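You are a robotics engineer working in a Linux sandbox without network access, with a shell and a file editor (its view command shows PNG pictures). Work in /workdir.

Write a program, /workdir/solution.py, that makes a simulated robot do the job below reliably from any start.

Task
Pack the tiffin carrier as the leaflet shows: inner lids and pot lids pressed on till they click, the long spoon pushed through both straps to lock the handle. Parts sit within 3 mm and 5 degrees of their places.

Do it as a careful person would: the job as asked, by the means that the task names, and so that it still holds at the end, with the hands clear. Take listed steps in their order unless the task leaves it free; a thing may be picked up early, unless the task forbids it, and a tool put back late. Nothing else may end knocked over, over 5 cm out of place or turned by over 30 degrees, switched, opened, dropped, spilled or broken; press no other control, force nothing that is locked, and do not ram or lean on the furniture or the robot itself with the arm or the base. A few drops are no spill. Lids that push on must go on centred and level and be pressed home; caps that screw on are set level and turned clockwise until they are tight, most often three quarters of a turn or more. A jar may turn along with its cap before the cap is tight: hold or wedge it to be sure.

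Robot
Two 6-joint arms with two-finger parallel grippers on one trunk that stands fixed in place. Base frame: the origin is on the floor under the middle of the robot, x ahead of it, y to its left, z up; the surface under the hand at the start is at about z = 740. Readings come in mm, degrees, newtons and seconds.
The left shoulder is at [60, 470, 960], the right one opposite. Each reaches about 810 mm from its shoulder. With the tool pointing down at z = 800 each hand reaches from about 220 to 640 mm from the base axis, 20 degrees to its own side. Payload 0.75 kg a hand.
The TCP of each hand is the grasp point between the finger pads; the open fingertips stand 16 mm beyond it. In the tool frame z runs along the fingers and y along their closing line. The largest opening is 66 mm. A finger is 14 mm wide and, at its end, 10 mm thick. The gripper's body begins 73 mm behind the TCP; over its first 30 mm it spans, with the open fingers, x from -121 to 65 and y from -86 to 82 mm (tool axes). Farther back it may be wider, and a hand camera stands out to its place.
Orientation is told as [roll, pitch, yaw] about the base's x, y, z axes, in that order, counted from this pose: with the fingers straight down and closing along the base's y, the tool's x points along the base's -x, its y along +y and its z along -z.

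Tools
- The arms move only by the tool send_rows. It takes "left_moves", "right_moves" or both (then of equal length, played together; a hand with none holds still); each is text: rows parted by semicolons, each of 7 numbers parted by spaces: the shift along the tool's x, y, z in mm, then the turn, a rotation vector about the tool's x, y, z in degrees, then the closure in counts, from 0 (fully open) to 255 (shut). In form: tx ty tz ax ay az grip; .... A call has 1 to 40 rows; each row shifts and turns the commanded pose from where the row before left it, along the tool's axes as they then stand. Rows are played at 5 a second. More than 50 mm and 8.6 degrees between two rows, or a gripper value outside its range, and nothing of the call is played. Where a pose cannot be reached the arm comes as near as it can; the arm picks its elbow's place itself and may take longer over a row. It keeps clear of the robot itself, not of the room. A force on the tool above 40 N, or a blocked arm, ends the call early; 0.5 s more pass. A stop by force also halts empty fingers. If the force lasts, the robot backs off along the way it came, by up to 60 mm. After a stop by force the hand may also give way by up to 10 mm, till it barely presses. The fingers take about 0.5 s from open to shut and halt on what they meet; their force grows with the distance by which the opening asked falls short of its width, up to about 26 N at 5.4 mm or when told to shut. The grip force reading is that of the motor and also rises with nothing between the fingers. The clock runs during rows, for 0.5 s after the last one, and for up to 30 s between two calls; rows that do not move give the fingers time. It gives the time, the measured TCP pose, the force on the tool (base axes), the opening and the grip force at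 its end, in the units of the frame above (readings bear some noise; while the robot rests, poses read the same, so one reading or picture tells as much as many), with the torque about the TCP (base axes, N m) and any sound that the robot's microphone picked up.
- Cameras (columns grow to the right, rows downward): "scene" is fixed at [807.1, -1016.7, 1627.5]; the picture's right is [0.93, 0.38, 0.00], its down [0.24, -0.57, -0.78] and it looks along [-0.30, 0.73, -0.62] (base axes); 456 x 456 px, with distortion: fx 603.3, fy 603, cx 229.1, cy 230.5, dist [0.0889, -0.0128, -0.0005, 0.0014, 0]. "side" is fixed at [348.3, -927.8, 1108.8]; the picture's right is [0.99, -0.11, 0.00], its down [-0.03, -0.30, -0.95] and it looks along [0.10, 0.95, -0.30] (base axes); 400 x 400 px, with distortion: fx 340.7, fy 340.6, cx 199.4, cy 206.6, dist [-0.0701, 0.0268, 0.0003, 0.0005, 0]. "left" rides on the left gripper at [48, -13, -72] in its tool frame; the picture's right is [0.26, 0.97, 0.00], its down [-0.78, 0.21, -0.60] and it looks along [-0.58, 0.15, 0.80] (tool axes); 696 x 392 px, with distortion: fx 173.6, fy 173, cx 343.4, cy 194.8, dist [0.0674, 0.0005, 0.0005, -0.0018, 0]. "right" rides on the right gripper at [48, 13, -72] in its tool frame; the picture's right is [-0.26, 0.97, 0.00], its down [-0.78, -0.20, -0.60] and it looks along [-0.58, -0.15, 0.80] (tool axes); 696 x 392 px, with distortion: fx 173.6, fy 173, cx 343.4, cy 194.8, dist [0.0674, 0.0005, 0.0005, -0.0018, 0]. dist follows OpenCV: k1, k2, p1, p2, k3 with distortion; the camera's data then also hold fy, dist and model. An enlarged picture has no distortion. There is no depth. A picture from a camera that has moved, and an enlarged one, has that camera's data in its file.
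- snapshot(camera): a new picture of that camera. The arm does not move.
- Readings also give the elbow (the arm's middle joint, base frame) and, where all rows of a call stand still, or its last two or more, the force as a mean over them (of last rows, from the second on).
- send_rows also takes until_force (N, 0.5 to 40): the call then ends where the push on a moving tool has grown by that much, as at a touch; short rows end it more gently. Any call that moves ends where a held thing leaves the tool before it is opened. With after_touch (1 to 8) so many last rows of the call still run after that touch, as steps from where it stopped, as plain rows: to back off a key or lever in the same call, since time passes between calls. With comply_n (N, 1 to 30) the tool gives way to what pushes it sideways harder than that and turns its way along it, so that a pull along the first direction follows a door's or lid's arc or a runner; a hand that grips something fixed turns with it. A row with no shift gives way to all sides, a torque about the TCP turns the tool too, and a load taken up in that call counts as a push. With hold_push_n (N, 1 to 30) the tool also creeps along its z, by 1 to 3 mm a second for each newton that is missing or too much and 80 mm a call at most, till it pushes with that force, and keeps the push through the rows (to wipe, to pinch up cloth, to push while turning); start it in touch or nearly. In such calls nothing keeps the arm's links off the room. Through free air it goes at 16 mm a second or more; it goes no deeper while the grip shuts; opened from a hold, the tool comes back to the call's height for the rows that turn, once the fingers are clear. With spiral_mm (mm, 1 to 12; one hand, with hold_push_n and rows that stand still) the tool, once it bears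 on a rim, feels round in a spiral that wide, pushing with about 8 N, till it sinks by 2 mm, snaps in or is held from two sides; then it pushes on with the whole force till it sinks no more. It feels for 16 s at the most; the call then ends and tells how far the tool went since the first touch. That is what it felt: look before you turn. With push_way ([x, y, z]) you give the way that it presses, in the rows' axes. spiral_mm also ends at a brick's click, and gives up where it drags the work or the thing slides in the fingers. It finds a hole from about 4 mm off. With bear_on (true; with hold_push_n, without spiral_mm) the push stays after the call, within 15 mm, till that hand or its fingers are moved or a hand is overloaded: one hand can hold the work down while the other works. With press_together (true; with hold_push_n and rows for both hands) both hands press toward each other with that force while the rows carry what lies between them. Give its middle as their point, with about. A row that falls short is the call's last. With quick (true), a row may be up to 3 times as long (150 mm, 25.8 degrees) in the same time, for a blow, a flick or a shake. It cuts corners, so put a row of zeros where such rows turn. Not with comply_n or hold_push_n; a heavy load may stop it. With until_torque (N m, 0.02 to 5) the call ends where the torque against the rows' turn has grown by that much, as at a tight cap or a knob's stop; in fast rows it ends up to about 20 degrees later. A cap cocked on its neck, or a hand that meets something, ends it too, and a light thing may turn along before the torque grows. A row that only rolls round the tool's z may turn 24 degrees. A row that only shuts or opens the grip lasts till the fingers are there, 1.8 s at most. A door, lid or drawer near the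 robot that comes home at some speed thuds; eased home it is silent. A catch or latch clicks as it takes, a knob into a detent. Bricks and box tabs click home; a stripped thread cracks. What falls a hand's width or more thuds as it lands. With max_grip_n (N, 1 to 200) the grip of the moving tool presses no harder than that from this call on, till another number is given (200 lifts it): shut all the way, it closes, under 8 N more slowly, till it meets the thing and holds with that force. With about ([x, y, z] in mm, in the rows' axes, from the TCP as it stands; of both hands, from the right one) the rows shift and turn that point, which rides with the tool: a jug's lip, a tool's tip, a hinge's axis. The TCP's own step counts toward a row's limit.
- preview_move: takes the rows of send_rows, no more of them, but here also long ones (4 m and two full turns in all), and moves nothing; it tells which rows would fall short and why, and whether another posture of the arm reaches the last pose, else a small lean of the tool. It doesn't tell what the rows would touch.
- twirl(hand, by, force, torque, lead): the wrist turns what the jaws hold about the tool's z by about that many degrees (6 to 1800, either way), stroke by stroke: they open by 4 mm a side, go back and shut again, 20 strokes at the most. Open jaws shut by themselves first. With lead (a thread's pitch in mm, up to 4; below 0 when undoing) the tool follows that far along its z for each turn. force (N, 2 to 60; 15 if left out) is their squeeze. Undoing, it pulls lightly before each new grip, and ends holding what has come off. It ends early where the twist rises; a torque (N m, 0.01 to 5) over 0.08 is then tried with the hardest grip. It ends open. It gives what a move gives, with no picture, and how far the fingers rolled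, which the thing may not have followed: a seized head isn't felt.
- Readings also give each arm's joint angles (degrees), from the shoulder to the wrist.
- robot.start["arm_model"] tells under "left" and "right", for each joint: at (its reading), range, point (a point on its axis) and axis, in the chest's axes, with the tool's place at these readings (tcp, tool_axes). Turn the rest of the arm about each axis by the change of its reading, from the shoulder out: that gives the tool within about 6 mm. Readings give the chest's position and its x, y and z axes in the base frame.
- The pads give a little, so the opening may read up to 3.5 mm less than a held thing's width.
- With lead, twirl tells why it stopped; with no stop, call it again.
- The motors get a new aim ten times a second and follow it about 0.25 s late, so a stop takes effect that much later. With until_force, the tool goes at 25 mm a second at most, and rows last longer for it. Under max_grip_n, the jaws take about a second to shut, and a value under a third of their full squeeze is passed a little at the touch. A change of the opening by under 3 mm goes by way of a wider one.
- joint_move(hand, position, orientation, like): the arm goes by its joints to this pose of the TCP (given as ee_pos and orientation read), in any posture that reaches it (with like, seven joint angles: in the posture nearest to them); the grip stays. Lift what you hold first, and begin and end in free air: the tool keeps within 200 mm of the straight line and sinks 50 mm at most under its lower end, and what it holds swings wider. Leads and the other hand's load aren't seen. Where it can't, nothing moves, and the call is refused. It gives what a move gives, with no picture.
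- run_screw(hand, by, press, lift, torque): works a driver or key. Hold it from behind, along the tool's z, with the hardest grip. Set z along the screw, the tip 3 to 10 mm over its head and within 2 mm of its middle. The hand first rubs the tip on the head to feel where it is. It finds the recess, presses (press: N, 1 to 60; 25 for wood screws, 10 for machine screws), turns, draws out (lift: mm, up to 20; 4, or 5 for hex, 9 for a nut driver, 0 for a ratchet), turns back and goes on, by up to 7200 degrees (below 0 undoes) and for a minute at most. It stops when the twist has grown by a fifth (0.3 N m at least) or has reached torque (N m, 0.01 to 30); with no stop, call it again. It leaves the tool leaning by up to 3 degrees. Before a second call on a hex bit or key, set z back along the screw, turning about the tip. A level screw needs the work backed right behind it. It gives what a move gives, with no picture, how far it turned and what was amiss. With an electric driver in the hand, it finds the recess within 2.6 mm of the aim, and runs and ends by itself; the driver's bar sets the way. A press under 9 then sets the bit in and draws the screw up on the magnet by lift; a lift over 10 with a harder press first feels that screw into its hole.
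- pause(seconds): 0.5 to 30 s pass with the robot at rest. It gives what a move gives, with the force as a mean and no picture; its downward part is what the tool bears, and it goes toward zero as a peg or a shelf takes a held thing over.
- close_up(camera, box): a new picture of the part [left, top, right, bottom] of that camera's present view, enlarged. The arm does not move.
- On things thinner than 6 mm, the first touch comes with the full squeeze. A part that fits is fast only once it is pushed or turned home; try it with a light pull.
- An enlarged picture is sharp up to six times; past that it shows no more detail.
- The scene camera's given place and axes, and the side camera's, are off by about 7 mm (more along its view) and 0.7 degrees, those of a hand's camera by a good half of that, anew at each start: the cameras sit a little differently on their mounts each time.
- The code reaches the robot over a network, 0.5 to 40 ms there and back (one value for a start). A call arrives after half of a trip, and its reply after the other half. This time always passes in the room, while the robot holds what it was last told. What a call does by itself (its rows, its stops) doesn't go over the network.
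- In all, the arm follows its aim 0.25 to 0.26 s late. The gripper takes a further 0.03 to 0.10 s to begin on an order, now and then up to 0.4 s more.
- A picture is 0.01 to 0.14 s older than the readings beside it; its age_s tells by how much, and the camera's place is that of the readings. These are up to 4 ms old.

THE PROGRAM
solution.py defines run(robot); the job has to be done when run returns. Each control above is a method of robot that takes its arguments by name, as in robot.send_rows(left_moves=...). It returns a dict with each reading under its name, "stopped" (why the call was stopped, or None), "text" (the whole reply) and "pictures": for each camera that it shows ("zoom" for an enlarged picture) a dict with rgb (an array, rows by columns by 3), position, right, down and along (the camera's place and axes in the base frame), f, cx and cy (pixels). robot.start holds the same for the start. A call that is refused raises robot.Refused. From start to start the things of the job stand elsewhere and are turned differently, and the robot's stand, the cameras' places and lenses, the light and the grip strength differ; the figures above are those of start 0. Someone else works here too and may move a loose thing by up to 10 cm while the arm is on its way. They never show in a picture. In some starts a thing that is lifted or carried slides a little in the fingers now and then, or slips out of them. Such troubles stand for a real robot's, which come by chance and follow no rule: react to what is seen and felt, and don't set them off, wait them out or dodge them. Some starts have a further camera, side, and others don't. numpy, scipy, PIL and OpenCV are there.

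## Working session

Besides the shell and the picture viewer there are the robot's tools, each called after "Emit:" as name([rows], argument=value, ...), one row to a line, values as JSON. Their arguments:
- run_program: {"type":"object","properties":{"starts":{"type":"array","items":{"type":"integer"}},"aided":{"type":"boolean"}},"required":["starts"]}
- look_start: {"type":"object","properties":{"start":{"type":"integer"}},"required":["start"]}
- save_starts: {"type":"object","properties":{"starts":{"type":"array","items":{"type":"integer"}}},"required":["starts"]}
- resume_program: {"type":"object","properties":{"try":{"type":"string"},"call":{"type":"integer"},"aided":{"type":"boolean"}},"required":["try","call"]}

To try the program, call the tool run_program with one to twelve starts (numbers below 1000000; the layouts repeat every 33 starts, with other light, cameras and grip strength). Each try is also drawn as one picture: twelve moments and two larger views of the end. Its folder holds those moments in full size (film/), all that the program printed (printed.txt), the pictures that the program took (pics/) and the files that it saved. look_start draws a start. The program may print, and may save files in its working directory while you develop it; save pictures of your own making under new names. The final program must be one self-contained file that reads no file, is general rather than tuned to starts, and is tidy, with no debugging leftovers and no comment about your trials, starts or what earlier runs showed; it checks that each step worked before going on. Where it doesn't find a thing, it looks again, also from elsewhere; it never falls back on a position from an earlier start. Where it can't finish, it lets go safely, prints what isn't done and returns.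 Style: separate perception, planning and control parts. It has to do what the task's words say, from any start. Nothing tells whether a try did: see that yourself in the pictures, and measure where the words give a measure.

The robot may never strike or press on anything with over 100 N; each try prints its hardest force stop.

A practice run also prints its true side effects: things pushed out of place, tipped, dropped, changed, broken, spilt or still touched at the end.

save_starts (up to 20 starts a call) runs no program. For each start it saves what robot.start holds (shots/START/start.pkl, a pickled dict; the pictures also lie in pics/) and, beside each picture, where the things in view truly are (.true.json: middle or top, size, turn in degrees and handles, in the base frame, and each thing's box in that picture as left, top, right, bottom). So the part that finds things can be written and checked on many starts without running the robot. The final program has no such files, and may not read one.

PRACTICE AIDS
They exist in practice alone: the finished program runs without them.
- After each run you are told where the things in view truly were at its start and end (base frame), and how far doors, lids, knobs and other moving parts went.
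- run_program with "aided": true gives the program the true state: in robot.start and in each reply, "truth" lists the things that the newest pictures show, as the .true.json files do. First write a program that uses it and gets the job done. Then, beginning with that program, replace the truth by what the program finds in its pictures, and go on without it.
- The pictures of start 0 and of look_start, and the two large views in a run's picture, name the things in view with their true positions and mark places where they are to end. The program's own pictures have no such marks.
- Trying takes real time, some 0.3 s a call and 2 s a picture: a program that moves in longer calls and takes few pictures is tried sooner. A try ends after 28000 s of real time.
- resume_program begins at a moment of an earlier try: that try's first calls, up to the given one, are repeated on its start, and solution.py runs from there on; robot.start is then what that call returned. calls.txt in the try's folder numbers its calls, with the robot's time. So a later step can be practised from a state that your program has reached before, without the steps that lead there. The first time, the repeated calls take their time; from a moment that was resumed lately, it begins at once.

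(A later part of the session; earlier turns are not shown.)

```bash
cd /workdir; cat src/g_job.py
```

```text
# ======================================================================================
# Control: the job
# ======================================================================================

# The right hand's x, y, z, heading, tilt and lean (degrees); the left hand mirrors them.
PARKED = (310, -375, 1140, 65, 46, 0)
LOOKOUTS = [(320, -420, 1060, 0, 10, 0), (430, -430, 1060, 75, 20, 0), (520, -330, 1060, 60, 10, -15),
            (420, -170, 1060, 70, 25, 0), (330, -150, 1060, 0, 25, 0), (400, -200, 1060, -60, 0, 0),
            (500, -380, 1060, -40, 0, 20), (290, -330, 1080, 20, 0, -15)]
WIDE_OPEN = 66.0
ATTEMPTS = 9
# Where to try again, in the frame's axes, when a thing doesn't go in.
NUDGES = np.array([(0, 0), (0, 0), (1.5, 0.8), (-1.5, -0.8), (-0.8, 1.5), (0.8, -1.5)])


def lookout(side, x, y, z, heading, tilt, lean):
    mirror = 1 if side == "right" else -1
    return shift(x, mirror * y, z) @ tool(*rad([mirror * heading, tilt, mirror * lean]))


class Hold:
    """A thing in a hand; `inside` is its pose in the tool's axes."""

    def __init__(self, arm, thing, grasp):
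        self.arm, self.thing, self.grasp = arm, thing, grasp
        self.inside, self.taken_from = inv(arm.pose) @ thing.pose, thing.pose

    @property
    def firm(self):
        return max(0.8, self.grasp.width - 5) < self.arm.width < self.grasp.width + 3.5

    @property
    def pose(self):
        return self.arm.pose @ self.inside

    def cloud(self):
        return apply(self.pose, self.thing.shape.cloud)

    def check(self):
        if not self.firm:
            raise Mishap(f"the {self.thing.name} is not in the fingers")

    def see(self, table, views, watches=(), play=1.0):
        """Brings the pose in the hand up to date; `play` tells how much it may have changed."""
        hand, spread = views[-1].tool(), np.repeat([1.5 * min(play, 1), 2 * play], 3)
        self.thing.pose = hand @ self.inside
        table.see(views, self.thing, spread, inv(self.inside)[:3, 3], watches)
        self.inside = inv(hand) @ self.thing.pose

    def aim(self, seat, planned):
        """The tool's pose that has the thing on a seat, turned as in a planned pose of the tool."""
        turned = planned @ self.inside
        if self.thing.shape.turns:
            goal = min(seat @ self.thing.shape.symmetries(), key=lambda T: separation(T, turned)[1])
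        else:
            goal = at(levelled(turned, seat), seat[:3, 3])
        return goal @ inv(self.inside)


class Job:
    def __init__(self, robot):
        self.link = Link(robot)
        self.arms = {side: Arm(self.link, side) for side in SHOULDER}
        self.steps, self.tried = leaflet(), []
        self.table = self.scene = self.hold = None
        self.way_out = {side: [] for side in SHOULDER}

    @property
    def step(self):
        return self.steps[0]

    @property
    def seat(self):
        return seat_of(self.step, self.table.things)

    @property
    def vessel(self):
        return called(self.table.things, self.step.closes)

    # ---- getting about ----

    def room(self):
        return Room([thing for thing in self.table.things if not (self.hold and thing is self.hold.thing)], self.table.board)

    def leave(self, arm):
        """Takes a hand back along the way by which it came close to something."""
        poses, self.way_out[arm.side] = self.way_out[arm.side], []
        if poses:
            arm.move(*poses, speed=12)

    def travel(self, arm, goal):
        self.leave(arm)
        load = (self.hold.thing.shape, self.hold.inside) if self.hold and self.hold.arm is arm else None
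        poses = Router(self.room(), arm.side, arm.pose, goal, max(arm.width, 0), load).route()
        if poses is None:
            raise NoWay(f"there is no clear way for the {arm.side} hand")
        arm.move(*poses, speed=24 if load else 34)

    def park(self, arm):
        """Takes a hand out of the way, to where it watches the carrier."""
        parked = lookout(arm.side, *PARKED)
        self.leave(arm)
        try:
            if separation(arm.pose, parked)[0] > 30:
                self.travel(arm, parked)
        except NoWay:
            arm.move(shift(z=60) @ arm.pose, speed=6)
            self.travel(arm, parked)

    def take_hand(self, side):
        for arm in self.arms.values():
            if arm.side != side:
                self.park(arm)
        return self.arms[side]

    # ---- looking round ----

    def look_round(self, variant):
        """Pictures from high above the table; each variant takes them from other places."""
        views, aside = [], np.array([(0, 0, 0, 0, 0, 0), (25, 20, 0, 20, 0, 0), (15, -10, 0, -20, 5, 0)][variant])
        aside[2] = 40 * (self.step.kind in ("handle", "spoon"))
        for side in self.arms:
            arm, pictures, mounts = self.take_hand(side), [], []
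            self.park(arm)
            arm.grip(WIDE_OPEN)
            for place in LOOKOUTS:
                arm.move(lookout(side, *(place + aside)))
                pictures.append(arm.snap())
                mounts.append(untwist(inv(self.link.tool(side) @ arm.model.told_mount) @ camera_pose(pictures[-1])))
            if self.table is None:
                arm.model.told_mount = arm.model.told_mount @ twist(np.median(mounts, axis=0))
            arm.move(lookout(side, *PARKED))
            views += [View(picture, arm.model, WIDE_OPEN) for picture in pictures]
        return views

    def survey(self):
        """Finds everything, looking again from elsewhere while something is missing."""
        views, first = [], self.table is None
        for variant in range(3):
            views = views[-2 * len(LOOKOUTS):] + self.look_round(variant)
            if first:
                board = calibrate(views)
                self.table = Table(board.pose())
            missing = ["board"] if first and board.agreement < 0.55 else self.table.take_stock(views, self.step)
            if not missing:
                break
        if first and "board" not in missing:
            self.table.refine(views)
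            picture = self.link.picture("scene", np.eye(4))
            self.scene = self.table.locate(Watch(picture, camera_pose(picture), views[-1], doubt=3))
        return missing

    def watch(self, view, thing):
        """The idle hand's and the scene camera's pictures of a thing at the carrier, and of the hand that took a view of it."""
        idle, = (arm for arm in self.arms.values() if arm.model is not view.model)
        straps = self.table.frame.cloud()
        points = np.r_[thing.cloud(), straps[straps[:, 2] > self.seat[2, 3] - 110]]
        picture = idle.snap(points)
        return [Watch(picture, idle.model.tool(idle.model.joints_in(picture)) @ idle.model.mount(), view),
                Watch(self.link.picture("scene", self.scene, points), self.scene, view)]

    def sight_carrier(self, views, thing, all_round=False):
        """Brings the carrier's pose up to date without the help of a thing at hand, or of a pot that moves with it.

        Returns the watches that show the carrier, if they are asked for or the hand's own views fail.
        """
        table, apart = self.table, [thing, *[self.vessel] * (thing.kind == "pot lid")]
        if not all_round and not table.see_carrier(views, *apart).absent:
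            return []
        watches = [watch for watch in self.watch(views[-1], thing) if table.lines_up(watch, thing)]
        before = table.frame.pose
        if table.see_carrier(views, *apart).absent and not watches:
            raise Mishap("the carrier is not where it was")
        for watch in watches:
            watch.move(table.frame.pose @ inv(before))
        return watches

    # ---- taking and putting down ----

    def approach(self, thing, plan):
        """Brings the open hand close to a thing and looks at it; returns the tool's pose for the grasp in the thing's axes."""
        arm, grasp, table = self.take_hand(plan.side), plan.grasp, self.table
        held_as, way = inv(thing.pose) @ plan.pick, plan.pick_way
        self.leave(arm)
        arm.grip(grasp.free_at + 3 if thing.packed else grasp.open_to)
        self.travel(arm, shift(*way[0]) @ plan.pick)
        self.way_out[arm.side] = [arm.pose]
        lean = 0.5 if lean_of(thing.pose) < rad(2) or thing.kind == "spoon" else 3.0
        views, leeway = [], thing.shape.leeway(4, 2, lean, 2)
        if thing.packed:
            self.sight_carrier([arm.look()], thing)
        else:
            if len(self.tried) == 1 and table.gone(arm.look(), thing.place, 150):
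                raise Mishap("something has been moved")
            views.append(arm.look(thing.cloud()))
            if table.see(views, thing, leeway).absent:
                raise Mishap(f"the {thing.name} is not where it was")
        closer = shifted((thing.pose @ held_as)[None], [*(w for w in way[1:-1] if norm(w) > 32), 30 * unit(way[-2])])[0]
        self.way_out[arm.side] = [*closer[::-1], *self.way_out[arm.side]]
        arm.move(*closer, speed=10)
        if not thing.packed and not table.see([*views, arm.look(thing.cloud())], thing, leeway).found:
            raise Mishap(f"the {thing.name} is not where it was")
        return held_as

    def pick(self, thing, plan, held_as):
        arm = self.arms[plan.side]
        arm.glide(thing.pose @ held_as, unit(plan.pick_way[-2]), (22, 14, 8, 4, 0))
        arm.grip(0)
        self.hold = Hold(arm, thing, plan.grasp)
        self.hold.check()

    def lift(self):
        """Lifts the held thing a little; if it then hangs askew, it is set back. Tells whether it is still held."""
        hold, arm = self.hold, self.hold.arm
        begun, grasped = arm.pose, hold.inside
        self.way_out[arm.side] = [shift(z=LIFT) @ begun]
        for height, speed in ((14, 4), (LIFT, 8)):
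            arm.move(shift(z=height) @ begun, speed=speed)
            hold.check()
        hold.see(self.table, [arm.look(hold.cloud())], play=2)
        if lean_of(inv(grasped) @ hold.inside) > rad(11 + 4 * (len(self.tried) - 1)):
            arm.move(begun, speed=6)
            self.release(hold.taken_from)
            return False
        self.way_out[arm.side] = []
        return True

    def carry(self, seat, ways, plan):
        """Carries the held thing to the start of a way to its seat; returns the tool's pose there and the way."""
        hold, arm = self.hold, self.hold.arm
        options = place_options(self.room(), arm.side, seat, hold.thing, inv(hold.inside), hold.grasp.free_at, ways)
        best = np.argmax(options.ratings - 0.5 * np.abs(inverse(arm.side, options.poses)[:, 5] - arm.joints[5]))
        place, way = options.poses[best], options.ways[best]
        if options.ratings[best] < UNREACHABLE / 2:
            place, way = hold.aim(seat, plan.place), plan.place_way
        self.travel(arm, shift(*way[0]) @ place)
        hold.check()
        self.way_out[arm.side] = [arm.pose]
        return place, way

    def release(self, seat=None):
        """Opens the fingers; what they held then lies level with the seat, if it has one."""
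        hold, self.hold = self.hold, None
        if seat is not None:
            hold.thing.pose = settled(hold.pose, seat)
        hold.arm.grip(hold.grasp.free_at)

    def put_down(self, spot, plan):
        hold, arm = self.hold, self.hold.arm
        place, way = self.carry(spot, [FROM_ABOVE], plan)
        hold.see(self.table, [arm.look(hold.cloud())])
        place = hold.aim(spot, place)
        arm.move(shift(z=12) @ place, speed=10)
        arm.glide(place, UP, (8, 4))
        arm.bear(place, 4)
        self.release(spot)
        self.leave(arm)

    # ---- packing ----

    def align(self, place, all_round=False, play=1.0):
        """Looks at the held thing and the carrier; returns the tool's pose that seats the thing."""
        hold, arm, table, vessel = self.hold, self.hold.arm, self.table, self.vessel
        hold.check()
        hold.thing.pose = hold.pose
        views = [arm.look(), arm.look(np.r_[hold.cloud(), apply(self.seat, hold.thing.shape.cloud)])]
        hold.see(table, views, self.sight_carrier(views, hold.thing, all_round), play)
        if vessel and not vessel.closed:
            table.see(views, vessel, vessel.shape.leeway(1.5, 0.3, 0.2, 0))
        return hold.aim(self.seat, place)

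    def enter(self, place, way):
        """Brings the held thing in between the straps, till it is over its seat."""
        arm, over = self.hold.arm, way[0][2] * UP
        near = over + 35 * unit(way[0] - over)
        if self.step.kind != "handle":
            arm.move(shift(*near) @ place, speed=12)
            place = self.align(place)
            arm.move(shift(*near) @ place)
        self.way_out[arm.side] = [shift(*over) @ place, shift(*way[0]) @ place]
        arm.move(shift(*over) @ place, speed=4)
        return place

    def lower(self, place, way):
        """Lowers the held thing onto its seat; where it doesn't go in, the hand rises and tries a little aside."""
        arm = self.hold.arm
        closing = self.vessel is not None and not self.vessel.closed
        put = self.slip_on if self.step.kind == "handle" else self.press_home if closing else self.set_down
        hover = 11 + (STRAP_TOP - self.step.seat[2, 3] if self.step.kind == "handle" else 4)
        for nudge in NUDGES:
            self.way_out[arm.side] = [shift(z=way[0][2]) @ place, shift(*way[0]) @ place]
            if arm.pose[2, 3] < place[2, 3] + hover - 4:
                arm.move(at(arm.pose, [*arm.pose[:2, 3], place[2, 3] + hover]), speed=4)
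            arm.move(shift(z=hover) @ place, speed=6)
            place = self.align(place, all_round=True)
            if put(shift(*self.table.frame.pose[:3, :2] @ nudge) @ place):
                return
        raise Mishap(f"the {self.step.name} doesn't go in")

    def set_down(self, goal):
        """Sets the held thing down, again while it lands beside the goal; tells whether it got all the way down."""
        hold, arm, aim = self.hold, self.hold.arm, goal
        for again in range(4):
            if again:
                arm.move(shift(z=13) @ aim, speed=4)
            arm.glide(aim, UP, (10, 7, 4))
            arm.bear(aim, 2.5)
            miss = (hold.pose - goal @ hold.inside)[:3, 3]
            if norm(miss[:2]) < 0.9:
                break
            aim = shift(*np.clip(-0.4 * miss[:2], -1, 1)) @ aim
        hold.check()
        return miss[2] < 7

    def press_home(self, goal):
        """Presses ever harder on the held lid; tells whether it clicked. A pot that was pushed aside is set right."""
        arm, self.link.sounds = self.hold.arm, ""
        try:
            arm.glide(goal, UP, (11, 8, 5))
            for force in (5, 9, 13, 17):
                if "snap" not in self.link.sounds:
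                    arm.bear(goal, force)
        finally:
            self.vessel.closed = "snap" in self.link.sounds
        arm.bear(goal, 2)
        if self.vessel.closed and self.step.kind == "pot lid":
            goal = self.align(goal)
            if norm((arm.pose - goal)[:2, 3]) > 1.2:
                arm.move(shift(z=13) @ arm.pose, speed=4)
                self.set_down(self.align(goal))
        return self.vessel.closed

    def slip_on(self, goal):
        """Lowers the handle over the straps; tells whether it got down. While it rests on them, it is drawn lightly to and fro."""
        arm, top, along = self.hold.arm, STRAP_TOP - self.step.seat[2, 3], self.table.frame.pose[:3, 0]
        arm.glide(goal, UP, top + np.array([8, 5, 2.5]))
        for sweep in (0, 0, 1.5, 3, 1.5, 0, -1.5, -3, -4.5, -2, 0, 2, 4.5):
            arm.bear(shift(*sweep * along + (top - 6) * UP) @ goal)
            if arm.pose[2, 3] < goal[2, 3] + top - 3.5:
                break
        return arm.sink(shift(*sweep * along / 2) @ goal, top - 9) < 7

    def thread(self, place, way):
        """Pushes the spoon through the straps, aiming anew before each hole and checking that it went through."""
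        arm, back = self.hold.arm, unit(way[0])
        self.way_out[arm.side] = [shift(*way[0]) @ place]
        for strap in (STRAP_AT, -STRAP_AT):
            if (arm.pose - place)[:3, 3] @ back > strap - SPOON_HOME - SPOON_TIP - 6:
                place = self.pierce(place, back, strap)
        arm.glide(shift(z=-1) @ place, back, (2.5, 0))
        self.way_out[arm.side] = [shift(z=60) @ place]

    def pierce(self, place, back, strap):
        """Passes the spoon's tip through the hole of the strap that stands so far from the frame's middle.

        Between the straps the shaft shows badly, so there its pose in the hand is only looked at again after a miss.
        """
        arm, touch = self.hold.arm, strap + 1.5 - SPOON_HOME - SPOON_TIP
        for again, nudge in enumerate(1.5 * NUDGES):
            arm.move(shift(*back * (touch + 20)) @ place, speed=6)
            arm.glide(place, back, [touch + 15])
            place = self.align(place, all_round=True, play=1 if again or strap > 0 else 0)
            if self.slides_in(shift(*self.table.frame.pose[:3, 1:3] @ nudge + back * touch) @ place, back):
                return place
        raise Mishap("the spoon doesn't go through the strap")

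    def slides_in(self, touching, back):
        """Moves the spoon on past the pose in which it would touch a strap, unless the carrier gives way or holds it up."""
        arm, spoon, handle = self.hold.arm, self.hold.thing, called(self.table.things, "handle")
        before, marks = self.watch(arm.look(), spoon), apply(handle.pose, handle.shape.edges[:, :3])
        for distances in ((12, 9, 6, 2), (-2, -6), (-11,)):
            arm.glide(touching, back, distances)
            held_up = (arm.pose - touching)[:3, 3] @ back - distances[-1]
            if max(held_up - 1, 0) + gone_along(before, self.watch(arm.look(), spoon), marks, -back) > 2.7:
                return False
        return True

    def insert(self, plan, again):
        """Brings the held thing to its seat, or sets it there again, and lets go of it."""
        thing, way = self.hold.thing, plan.pick_way
        if again:
            place = self.hold.aim(self.seat, plan.pick)
        else:
            place, way = self.carry(self.seat, entry_ways(self.step, self.table.frame.pose), plan)
            place = self.align(place, all_round=self.step.kind == "spoon")
        if self.step.kind == "spoon":
            self.thread(place, way)
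        else:
            self.lower(place if again else self.enter(place, way), way)
        thing.name, thing.packed = self.step.name, True
        self.release(self.seat)

    def sits(self, thing, arm):
        """Looks at the step's thing on the carrier; tells whether it sits as it should, the more leniently the more was tried."""
        table, vessel = self.table, self.vessel
        closed = vessel is not None and vessel.closed
        views, leeway = [arm.look(), arm.look(thing.cloud())], thing.shape.leeway(3, *((0.7, 0.3) if closed else (2, 2)), 2)
        shown = table.see(views, thing, leeway, watches=self.sight_carrier(views, thing, all_round=True)).found
        if closed and thing.kind == "inner lid":
            thing.pose = settled(vessel.pose, self.seat)
            return True
        if not shown:
            raise Mishap(f"the {thing.name} does not show on the carrier")
        off = inv(self.seat) @ thing.pose
        if abs(off[2, 3]) > 5 or (lean_of(off) > rad(3.5) and thing.kind != "spoon"):
            return False
        if thing.kind != "handle":
            thing.pose = settled(thing.pose, self.seat)
        if closed:
            vessel.pose = settled(thing.pose, vessel.pose)
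        slack = {"handle": 4.5, "spoon": 2.3}.get(thing.kind, 1.8) + 0.3 * (len(self.tried) - 1)
        return norm(off[:2, 3]) < slack and closed == (vessel is not None)

    def attempt(self):
        """Brings the step's thing one transfer nearer to its seat; tells whether it sits there."""
        step, things, board = self.step, self.table.things, self.table.board
        thing = called(things, step.name) or thing_for(step, things)
        if thing is None:
            raise Mishap(f"the {step.name} was not found")
        transfer = (not thing.packed and clearing(things, board, self.steps)) or transfer_for(step, thing, things, board, self.tried)
        thing, plan = transfer.thing, transfer.plan
        if plan.side is None:
            raise Mishap(f"no hand can bring the {step.name} to its place")
        self.tried.append((plan.side, plan.grasp))
        arm, held_as = self.arms[plan.side], self.approach(thing, plan)
        if thing.packed and self.sits(thing, arm):
            return True
        again, thing.packed = thing.packed, False
        self.pick(thing, plan, held_as)
        if not again and not self.lift():
            return False
        if transfer.spot is not None:
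            self.put_down(transfer.spot, plan)
            self.tried.pop()
            return False
        self.insert(plan, again)
        arm.move(self.way_out[arm.side].pop(0), speed=8)
        return self.sits(thing, arm)

    # ---- setbacks and the whole ----

    def set_free(self, seat):
        """Lowers the held thing straight down till it is borne, and opens the fingers."""
        hold = self.hold
        height = hold.pose[2, 3] - seat[2, 3]
        hold.arm.sink(shift(z=-height) @ hold.arm.pose, height)
        self.release(seat)

    def put_aside(self):
        """Puts the held thing on the first safe spot to which there is a way."""
        hold = self.hold
        self.leave(hold.arm)
        hold.thing.pose = hold.pose
        planner = Planner(self.table.things, self.table.board, hold.thing)
        for transfer in planner.safe_spots(hold.arm.side, hold.grasp, hold.arm.pose, hold.taken_from[:3, 3]):
            with suppress(NoWay):
                return self.put_down(transfer.spot, transfer.plan)
        raise Mishap(f"there is no free spot for the {hold.thing.name}")

    def let_go(self):
        """Puts down what is still held, on its seat if it is there already, and takes the hands out of the way."""
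        hold = self.hold
        if hold and not hold.firm:
            self.release()
        elif hold and (separation(hold.pose, self.seat)[0] < 8 or (self.vessel and self.vessel.closed)):
            hold.thing.name, hold.thing.packed = self.step.name, True
            self.set_free(self.seat)
        elif hold:
            self.put_aside()
        for arm in self.arms.values():
            self.park(arm)

    def pack(self):
        """Does the step at hand; after a mishap it puts down what it holds and looks round anew."""
        lost, self.tried = False, []
        for _ in range(ATTEMPTS):
            try:
                if lost:
                    self.let_go()
                    self.survey()
                    lost = False
                if self.attempt():
                    return True
            except Exception as mishap:
                print(f"{self.step.name}: {mishap}")
                lost = True
        return False

    def withdraw(self):
        """Ends with the hands empty and clear."""
        for last_resort in (False, False, True):
            try:
                if last_resort and self.hold:
                    self.set_free(self.table.board)
                return self.let_go()
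            except Exception as mishap:
                print(mishap)

    def run(self):
        for arm in self.arms.values():
            arm.move(at(arm.pose, [*arm.pose[:2, 3], 1075]), lookout(arm.side, *PARKED))
        missing = self.survey()
        if {"board", "frame"} & set(missing):
            raise Mishap("not found: " + ", ".join(missing))
        while self.steps and self.pack():
            self.steps.pop(0)
        self.withdraw()


def run(robot):
    job = Job(robot)
    try:
        job.run()
    except Exception as mishap:
        print(mishap)
    print("Not packed: " + ", ".join(step.name for step in job.steps) if job.steps else "The carrier is packed.")
```

```bash
cd /workdir; cat src/e_planning.py
```

```text
# ======================================================================================
# Planning
# ======================================================================================

JOINT_LOW = rad([-120, -95, 36, -120, 18, -163])
JOINT_HIGH = rad([120, 67, 165, 120, 118, 163])
AMPLE, ROUTE_ROOM = 14.0, 24.0
CRUISE, LOAD_CRUISE = BOARD_TOP + 58, BOARD_TOP + 6
UNREACHABLE, ROOMY_PICK, GOOD_PLAN, FINE_PLAN = -99.0, 8.0, 15.0, 23.0
BETWEEN_ARMS = np.array([350.0, 0.0, BOARD_TOP])


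def joint_margin(side, poses):
    """How far inside their limits the joints stay, in degrees."""
    q = inverse(side, poses)
    return deg(np.minimum(q - JOINT_LOW, JOINT_HIGH - q)).min(-1)


def nearest_to_hulls(poses, cloud, hulls, limit):
    """For each pose of the hulls, the distance to the cloud, up to a limit."""
    nearest = np.full(len(poses), limit)
    corners = np.concatenate([hull.corners for hull in hulls])
    low, high = corners.min(0) - limit, corners.max(0) + limit
    middles = poses[:, :3, :3] @ ((low + high) / 2) + poses[:, :3, 3]
    reach = norm(high - low) / 2
    cloud = cloud[((cloud > middles.min(0) - reach) & (cloud < middles.max(0) + reach)).all(1)]
    local = (cloud.astype(np.float32) - poses[:, None, :3, 3].astype(np.float32)) @ poses[:, :3, :3].astype(np.float32)
    which, index = np.nonzero(((local > low) & (local < high)).all(2))
    if len(which):
        np.minimum.at(nearest, which, np.min([hull.distance(local[which, index]) for hull in hulls], axis=0))
    return nearest


def least(poses, hulls, way=(0, 0, 1)):
    """For each pose of the hulls, their least coordinate along a way."""
    corners = np.concatenate([hull.corners for hull in hulls])
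    return (np.array(way) @ poses[:, :3, :3] @ corners.T).min(1) + poses[:, :3, 3] @ way


def surroundings(board):
    """Points that fence off the leaflet behind the board, the basin beside it and the robot's stand."""
    length, depth = BOARD_HALF
    behind = box(span(-length - 40, length + 40, 14), [depth + 28], span(-10, 270, 14))
    behind[:, 1] += 0.4 * (behind[:, 2] + 10)
    beside = box(span(-length - 160, -length - 25, 14), span(-depth, depth + 100, 14), [75])
    return np.r_[apply(board, np.r_[behind, beside]), box([110, 150], span(-600, 600, 20), [833])]


class Room:
    """Answers how much room a hand, and what it holds, has among the things."""

    def __init__(self, things, board, touched=None):
        self.cloud = np.concatenate([thing.cloud() for thing in things if thing is not touched] + [surroundings(board)])
        self.all = self.cloud if touched is None else np.concatenate([self.cloud, touched.cloud()])
        self.board, self.plan_view = board, cKDTree(self.cloud[:, :2])
        self.tall = self.cloud[self.cloud[:, 2] > BOARD_TOP + 80][::3]
        self.wall = max(board[1, 3] + BOARD_HALF[0] + 215, SHOULDER["left"][1] + 95)

    def for_hand(self, side, poses, opening, limit=AMPLE, slack=0.0):
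        """Clearance at each pose; the fingers may touch the thing that is to be touched."""
        room = np.full(len(poses), UNREACHABLE)
        ok = joint_margin(side, poses) > -slack
        if ok.any():
            T, fingers, body = poses[ok], [jaws_hull(round(opening))], body_hulls(side)
            on_board = (np.abs(apply(inv(self.board), T[:, :3, 3])[:, :2]) < BOARD_HALF - 12).all(1)
            room[ok] = np.min([nearest_to_hulls(T, self.cloud, fingers, limit), nearest_to_hulls(T, self.all, body, limit),
                               least(T, body) - BOARD_TOP, 8 * (least(T, fingers) - np.where(on_board, BOARD_TOP, TABLE_TOP)),
                               least(T, body, (0, -1, 0)) + self.wall, self.for_forearm(side, T)], axis=0)
        return room

    def for_forearm(self, side, poses):
        wrist, elbow = wrist_of(poses)[:, None], elbow_of(side, inverse(side, poses))[:, None]
        f = np.clip(((self.tall - wrist) * (elbow - wrist)).sum(2) / FOREARM**2, 0, 1)
        nearest = norm(self.tall - wrist - f[..., None] * (elbow - wrist), axis=2).min(1)
        return np.minimum(nearest, self.wall - np.maximum(wrist, elbow)[:, 0, 1]) - 45

    def for_thing(self, shape, poses, limit=AMPLE):
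        return nearest_to_hulls(poses, self.cloud, shape.hulls, limit)

    def peril(self, shape, places):
        """How bad a thing's fall from some places would be: from high up, onto others or off the board."""
        gaps = self.plan_view.query(places[:, :2])[0] - shape.radius
        inside = (BOARD_HALF - np.abs(apply(inv(self.board), places)[:, :2])).min(1) - shape.radius / 2
        return np.minimum((places[:, 2] - BOARD_TOP) / 40, 3)**2 + 4 * np.clip(1 - np.minimum(gaps, inside) / 15, 0, 1)


def merit(side, room, poses):
    """Rates ways (last axis) by their least clearance and by how easy they are on the arm."""
    q = inverse(side, poses)
    strain = np.maximum(0, 62 - deg(q[..., 2])).max(-1) / 8 + np.maximum(0, 35 - deg(q[..., 4])).max(-1) / 8
    tightest = room.min(-1)
    return np.where(tightest > -1, 6 * np.log(np.maximum(tightest, -1) + 1.3) - strain - 0.4 * q[..., -1, 5]**2, UNREACHABLE)


BACK_OFF, LIFT = 80.0, 38.0
FROM_ABOVE = np.outer([LIFT, 20, 0], UP)
# How far beside its seat and how high over it a thing begins its way in.
ENTRIES = {"tier": (130, 30), "carrier lid": (130, 28), "inner lid": (130, 38), "pot": (115, 64), "pot lid": (115, 44),
           "handle": (65, 42)}


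def entry_ways(step, frame):
    """The ways of a thing to its seat, as shifts from the seat in the base frame.

    The spoon comes along the straps' line, the handle from any side, and all else across that line, and then down.
    """
    along, across = upright(frame)[:3, :2].T
    if step.kind == "spoon":
        return [np.outer([175, 130, 80, 40, 0], along)]
    aside, rise = ENTRIES[step.kind]
    rise = max(rise, 50 - step.seat[2, 3]) * UP
    sides = [across, -across] + [along, -along] * (step.kind == "handle")
    return [np.r_[np.outer([1, 0.8, 0.63, 0.48, 0.35, 0.23, 0.11, 0], aside * side) + rise, np.outer([0.6, 0.3, 0], rise)]
            for side in sides]


def shifted(poses, way):
    """Each pose moved by each shift of a way, or of a way of its own."""
    out = np.repeat(poses[:, None], np.shape(way)[-2], axis=1)
    out[..., :3, 3] += way
    return out


@dataclass
class Options:
    """A hand's poses for each turn of a thing, with their ratings and the ways that lead to them."""
    poses: np.ndarray
    ratings: np.ndarray
    ways: np.ndarray


def pick_options(room, side, lying_at, shape, grasp):
    """Options to take a thing from the table: in along the fingers, and out upwards."""
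    grasped = lying_at @ shape.symmetries() @ grasp.pose
    ways = -np.array([BACK_OFF, 45, 20, 0])[:, None] * grasped[:, None, :3, 2]
    poses = np.concatenate([shifted(grasped, FROM_ABOVE[:2]), shifted(grasped, ways)], axis=1)
    clearance = room.for_hand(side, poses.reshape(-1, 4, 4), grasp.open_to).reshape(poses.shape[:2])
    return Options(grasped, merit(side, clearance, poses), ways)


def place_options(room, side, seat, thing, hold, opening, ways):
    """Options to bring a thing to a seat, by a way that starts near it; the hold is the tool's pose in the thing's axes."""
    seated, starts = seat @ thing.shape.symmetries() @ hold, shifted(seat[None], [way[0] for way in ways])[0]
    distances = norm(starts[:, :3, 3] - thing.place, axis=1)
    drawbacks = (AMPLE - room.for_thing(thing.shape, starts)) / 2 + (distances - distances.min()) / 60
    ratings = []
    for way, drawback in zip(ways, drawbacks):
        poses = shifted(seated, way)
        clearance = room.for_hand(side, poses.reshape(-1, 4, 4), opening).reshape(poses.shape[:2])
        ratings.append(merit(side, clearance, poses) - drawback)
    return Options(seated, np.max(ratings, axis=0), np.array(ways)[np.argmax(ratings, axis=0)])


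@dataclass
class Plan:
    """Takes a thing to a seat with one hand; `pick` and `place` are the tool's poses."""
    rating: float = UNREACHABLE
    side: str = None
    grasp: Grasp = None
    pick: np.ndarray = None
    pick_way: np.ndarray = None
    place: np.ndarray = None
    place_way: np.ndarray = None


@dataclass
class Transfer:
    """Takes a thing to a spot on the board, or without one to its seat."""
    thing: Thing
    plan: Plan
    spot: np.ndarray = None


def best_plan(picks, places):
    """The best match of pick options, keyed by (side, grasp), with the options that `places` gives for these."""
    best = Plan()
    for (side, grasp), pick in picks.items():
        if pick.ratings.max() > UNREACHABLE / 2:
            place = places(side, grasp)
            swing = np.abs(inverse(side, pick.poses)[:, None, 5] - inverse(side, place.poses)[None, :, 5])
            weaker, stronger = (f(pick.ratings[:, None], place.ratings) for f in (np.minimum, np.maximum))
            total = np.where(weaker > UNREACHABLE / 2, 1.2 * weaker + 0.8 * stronger - grasp.cost - 0.5 * swing, UNREACHABLE)
            i, j = np.unravel_index(total.argmax(), total.shape)
            if total[i, j] > best.rating:
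                best = Plan(total[i, j], side, grasp, pick.poses[i], pick.ways[i], place.poses[j], place.ways[j])
    return best


class Planner:
    """Plans the transfers of one thing among the others as they lie; a (side, grasp) that was `tried` is rated lower."""

    def __init__(self, things, board, thing, tried=()):
        self.others, self.board, self.thing = [other for other in things if other is not thing], board, thing
        self.room, self.tried = Room(things, board, thing), tried
        self.holds = list(itertools.product(SHOULDER, thing.shape.grasps))

    def picks(self, lying_at):
        thing = replace(self.thing, pose=lying_at)
        room = Room(self.others + [thing], self.board, thing)
        return {(side, grasp): pick_options(room, side, lying_at, thing.shape, grasp) for side, grasp in self.holds}

    def picks_in_carrier(self, ways):
        return {(side, grasp): place_options(self.room, side, self.thing.pose, self.thing, grasp.pose,
                                             grasp.free_at + 3, ways) for side, grasp in self.holds}

    def places(self, seat, ways):
        @lru_cache(maxsize=None)
        def options(side, grasp):
            found = place_options(self.room, side, seat, self.thing, grasp.pose, grasp.free_at, ways)
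            return replace(found, ratings=found.ratings - 2 * self.tried.count((side, grasp)))
        return options

    def free_spots(self, near, count, apart=55):
        """Poses on the board with room around them, spread out and close to a place."""
        half = BOARD_HALF - self.thing.shape.radius - 10
        spots = apply(self.board, box(span(-half[0], half[0], 10), span(-half[1], half[1], 10), [0]))
        clutter = cKDTree(np.concatenate([other.cloud()[:, :2] for other in self.others]))
        gaps = clutter.query(spots[:, :2])[0] - self.thing.shape.radius
        for other in self.others:
            gaps[norm((spots - other.place)[:, :2], axis=1) < other.shape.cloud[:, 1].max()] = 0
        worth, chosen = np.where(gaps > 12, 3 * np.minimum(gaps, 25) - norm(spots - near, axis=1), -np.inf), []
        while len(chosen) < count and np.isfinite(worth.max()):
            chosen.append(spots[worth.argmax()])
            worth[norm(spots - chosen[-1], axis=1) < apart] = -np.inf
        lift = max(0, -self.thing.shape.cloud[:, 2].min())
        return [shift(*spot + lift * UP) @ turn("z", yaw_of(self.thing.pose)) for spot in chosen]

    def relay(self, later, onward):
        """The best stop on the board, rated by the worse of the two transfers.

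        `later` is the planner for the second transfer, and `onward` gives its place options.
        """
        picks, best = self.picks(self.thing.pose), Transfer(self.thing, Plan())
        for spot in self.free_spots(BETWEEN_ARMS, 12, 28) + self.free_spots(called(self.others, "frame").place, 8):
            first = best_plan(picks, self.places(spot, [FROM_ABOVE]))
            if first.rating > best.plan.rating:
                first.rating = min(first.rating, best_plan(later.picks(spot), onward).rating)
                best = max(best, Transfer(self.thing, first, spot), key=lambda transfer: transfer.plan.rating)
            if best.plan.rating > FINE_PLAN:
                break
        return best

    def safe_spots(self, side, grasp, hand, near):
        """Transfers of the held thing to the spoon's rest and to free spots near a place, the best first."""
        rests = [other.pose @ T @ SPOON_ON_REST for other in self.others for T in other.shape.symmetries()
                 if (self.thing.kind, other.kind) == ("spoon", "rest")]
        here = {(side, grasp): Options(hand[None], np.zeros(1), [None])}
        for spots in (rests, self.free_spots(near, 4), self.free_spots(self.thing.place, 16)):
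            transfers = [Transfer(self.thing, best_plan(here, self.places(spot, [FROM_ABOVE])), spot) for spot in spots]
            yield from sorted((t for t in transfers if t.plan.side), key=lambda t: -t.plan.rating)[:3]


def seat_of(step, things):
    """A step's seat. A lid goes where its vessel is; all else halves the stray of the tier that it goes into."""
    frame, seat = called(things, "frame").pose, step.seat.copy()
    packed = {thing.name: thing for thing in things if thing.packed}
    if step.closes in packed and not packed[step.closes].closed:
        seat[:2, 3] = apply(inv(frame), packed[step.closes].place)[:2]
    elif step.into in packed:
        seat[:2, 3] += 0.5 * apply(inv(frame), packed[step.into].place)[:2]
    return frame @ seat


def thing_for(step, things):
    """Of like things, the one nearest to the frame goes first."""
    fitting = [thing for thing in things if not thing.packed and thing.name in (step.name, step.kind)]
    return min(fitting, key=lambda thing: norm(thing.place - called(things, "frame").place), default=None)


def to_seat(planner, step, things):
    return planner.places(seat_of(step, things), entry_ways(step, called(things, "frame").pose))


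def clearing(things, board, steps):
    """The transfer to a free spot of a thing that the growing stack would put out of reach, if there is one."""
    foreseen = [replace(thing) for thing in things]
    for step in steps:
        thing = thing_for(step, foreseen)
        if thing is None:
            continue
        if step is not steps[0] and norm((thing.place - called(things, "frame").place)[:2]) < 260:
            later = Planner(foreseen, board, thing)
            if max(pick.ratings.max() for pick in later.picks(thing.pose).values()) < ROOMY_PICK:
                transfer = Planner(things, board, things[foreseen.index(thing)]).relay(later, to_seat(later, step, foreseen))
                if transfer.plan.rating > GOOD_PLAN:
                    return transfer
        thing.pose, thing.packed = seat_of(step, foreseen), True
    return None


def transfer_for(step, thing, things, board, tried):
    """The next transfer of a step's thing: to its seat, or to a spot from which it gets there more safely."""
    planner = Planner(things, board, thing, tried)
    onward = to_seat(planner, step, things)
    if thing.packed:
        return Transfer(thing, best_plan(planner.picks_in_carrier(entry_ways(step, called(things, "frame").pose)), onward))
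    direct = Transfer(thing, best_plan(planner.picks(thing.pose), onward))
    if direct.plan.rating < GOOD_PLAN:
        relay = planner.relay(planner, onward)
        if relay.plan.rating > direct.plan.rating + 4:
            return relay
    return direct


class Router:
    """Finds a clear way between two tool poses by growing two trees of moves towards each other.

    An empty hand moves by its joints. A `load` (a shape and its pose in the tool's axes) is kept
    level: the hand only shifts and turns about the vertical, and keeps it low over free board where it can.
    """

    def __init__(self, room, side, A, B, opening, load=None):
        self.room, self.side, self.opening, self.load = room, side, opening, load
        self.random, self.slack = np.random.default_rng(0), 2 - min(joint_margin(side, A), 0)
        if load is None:
            self.scale = np.array([500, 500, 400, 200, 200, 100.0])
            self.ends = inverse(side, np.array([A, B])) * self.scale
            self.low, self.high = JOINT_LOW * self.scale, JOINT_HIGH * self.scale
        else:
            x, y, z, w = Rotation.from_matrix(B[:3, :3] @ A[:3, :3].T).as_quat()
            change = inverse(side, B) - inverse(side, A)
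            expected = change[0] - change[5] - 0.5 * change[3]
            swing = expected + wrap(2 * np.arctan2(z, w) - expected)
            self.attitudes = A, turn("z", -swing) @ B
            self.ends = np.array([[*A[:3, 3], 0, 0], [*B[:3, 3], 120 * swing, 30]])
            self.low = self.ends.min(0) - [150, 150, 0, 120, 0]
            self.low[2] = A[2, 3] - least((A @ load[1])[None], load[0].hulls)[0] + LOAD_CRUISE + ROUTE_ROOM
            self.high = self.ends.max(0) + [100, 150, 150, 120, 0]
        self.end_rooms = self.clearance(self.poses(self.ends))

    def poses(self, states):
        if self.load is None:
            return forward(self.side, states / self.scale)
        T = turn("z", states[:, 3] / 120) @ blend(*self.attitudes, states[:, 4] / 30)
        T[:, :3, 3] = states[:, :3]
        return T

    def clearance(self, poses):
        room = self.room.for_hand(self.side, poses, self.opening, ROUTE_ROOM, self.slack)
        if self.load is None:
            return np.minimum(room, poses[:, 2, 3] - CRUISE)
        shape, carried = self.load[0], poses @ self.load[1]
        return np.min([room, self.room.for_thing(shape, carried, ROUTE_ROOM), least(carried, shape.hulls) - LOAD_CRUISE], axis=0)

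    def stretch(self, a, b):
        """The states from a towards b, as far as they are clear, and whether they reach b."""
        states = np.linspace(a, b, int(norm(b - a) / 16) + 2)
        away = norm(states[:, None] - self.ends, axis=2)
        needed = np.minimum(ROUTE_ROOM, (self.end_rooms + 0.12 * away).min(1)) - 2
        for i in range(1, len(states), 10):
            blocked = self.clearance(self.poses(states[i:i + 10])) < needed[i:i + 10]
            if blocked.any():
                return states[:i + blocked.argmax()], False
        return states, True

    def search(self):
        trees = [[[end]] for end in self.ends]
        for attempt in range(400):
            near = self.ends[0] + self.random.random() * (self.ends[1] - self.ends[0])
            aim = near + self.random.normal(size=len(near)) * min(60 + 4 * attempt, 250)
            aim = self.ends[1] if attempt == 0 else np.clip(aim, self.low, self.high)
            branches = {}
            for k in (attempt % 2, 1 - attempt % 2):
                branch = min(trees[k], key=lambda path: norm(path[-1] - aim))
                states, arrived = self.stretch(branch[-1], aim)
                aim = states[-1] if arrived else states[max(len(states) - 2, 0)]
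                branches[k] = branch + [aim]
                trees[k].append(branches[k])
            if arrived:
                return branches[0] + branches[1][::-1][1:]
        return None

    @staticmethod
    def sampled(path):
        return np.concatenate([path[:1], *(np.linspace(a, b, int(norm(b - a) / 10) + 2)[1:] for a, b in zip(path[:-1], path[1:]))])

    def cost(self, path):
        states = self.sampled(path)
        weights = np.ones(len(states))
        if self.load is not None:
            weights += self.room.peril(self.load[0], (self.poses(states) @ self.load[1])[:, :3, 3])
        return norm(np.diff(states, axis=0), axis=1) @ (weights[1:] + weights[:-1]) / 2 + 6 * len(path)

    def detour(self, a, b):
        """A random way from a to b: straight, or for a load often with a corner, which is often a low one."""
        if self.load is None or self.random.random() < 0.25:
            return [a, b]
        corner = a + self.random.uniform(0, 1) * (b - a) + self.random.normal(size=5) * self.random.uniform(0, 70) * [1, 1, 0.5, 0.3, 0]
        corner[2] = self.low[2] if self.random.random() < 0.5 else max(corner[2], self.low[2])
        return [a, corner, b]

    def improve(self, path):
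        """Replaces random stretches of a path by cheaper ones."""
        cost = self.cost(path)
        for _ in range(40 if self.load is None else 500):
            along = np.r_[0, np.cumsum(norm(np.diff(path, axis=0), axis=1) + 1e-6)]
            cut = np.sort(np.clip(self.random.uniform(-0.2, 1.2, 2), 0, 1)) * along[-1]
            way = self.detour(*(np.array([np.interp(s, along, c) for c in np.transpose(path)]) for s in cut))
            other = [p for p, s in zip(path, along) if s < cut[0]] + way + [p for p, s in zip(path, along) if s > cut[1]]
            other_cost = self.cost(other)
            if other_cost < cost - 1 and all(self.stretch(a, b)[1] for a, b in zip(way[:-1], way[1:])):
                path, cost = other, other_cost
        return path

    def route(self):
        """The tool's poses along the way, with its corners rounded, or None if there is none."""
        path = self.search() if self.end_rooms.min() > UNREACHABLE else None
        if path is None:
            return None
        states = self.sampled(self.improve(path))
        for _ in range(2):
            states[1:-1] = (states[:-2] + 2 * states[1:-1] + states[2:]) / 4
        return self.poses(states[1:])
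```

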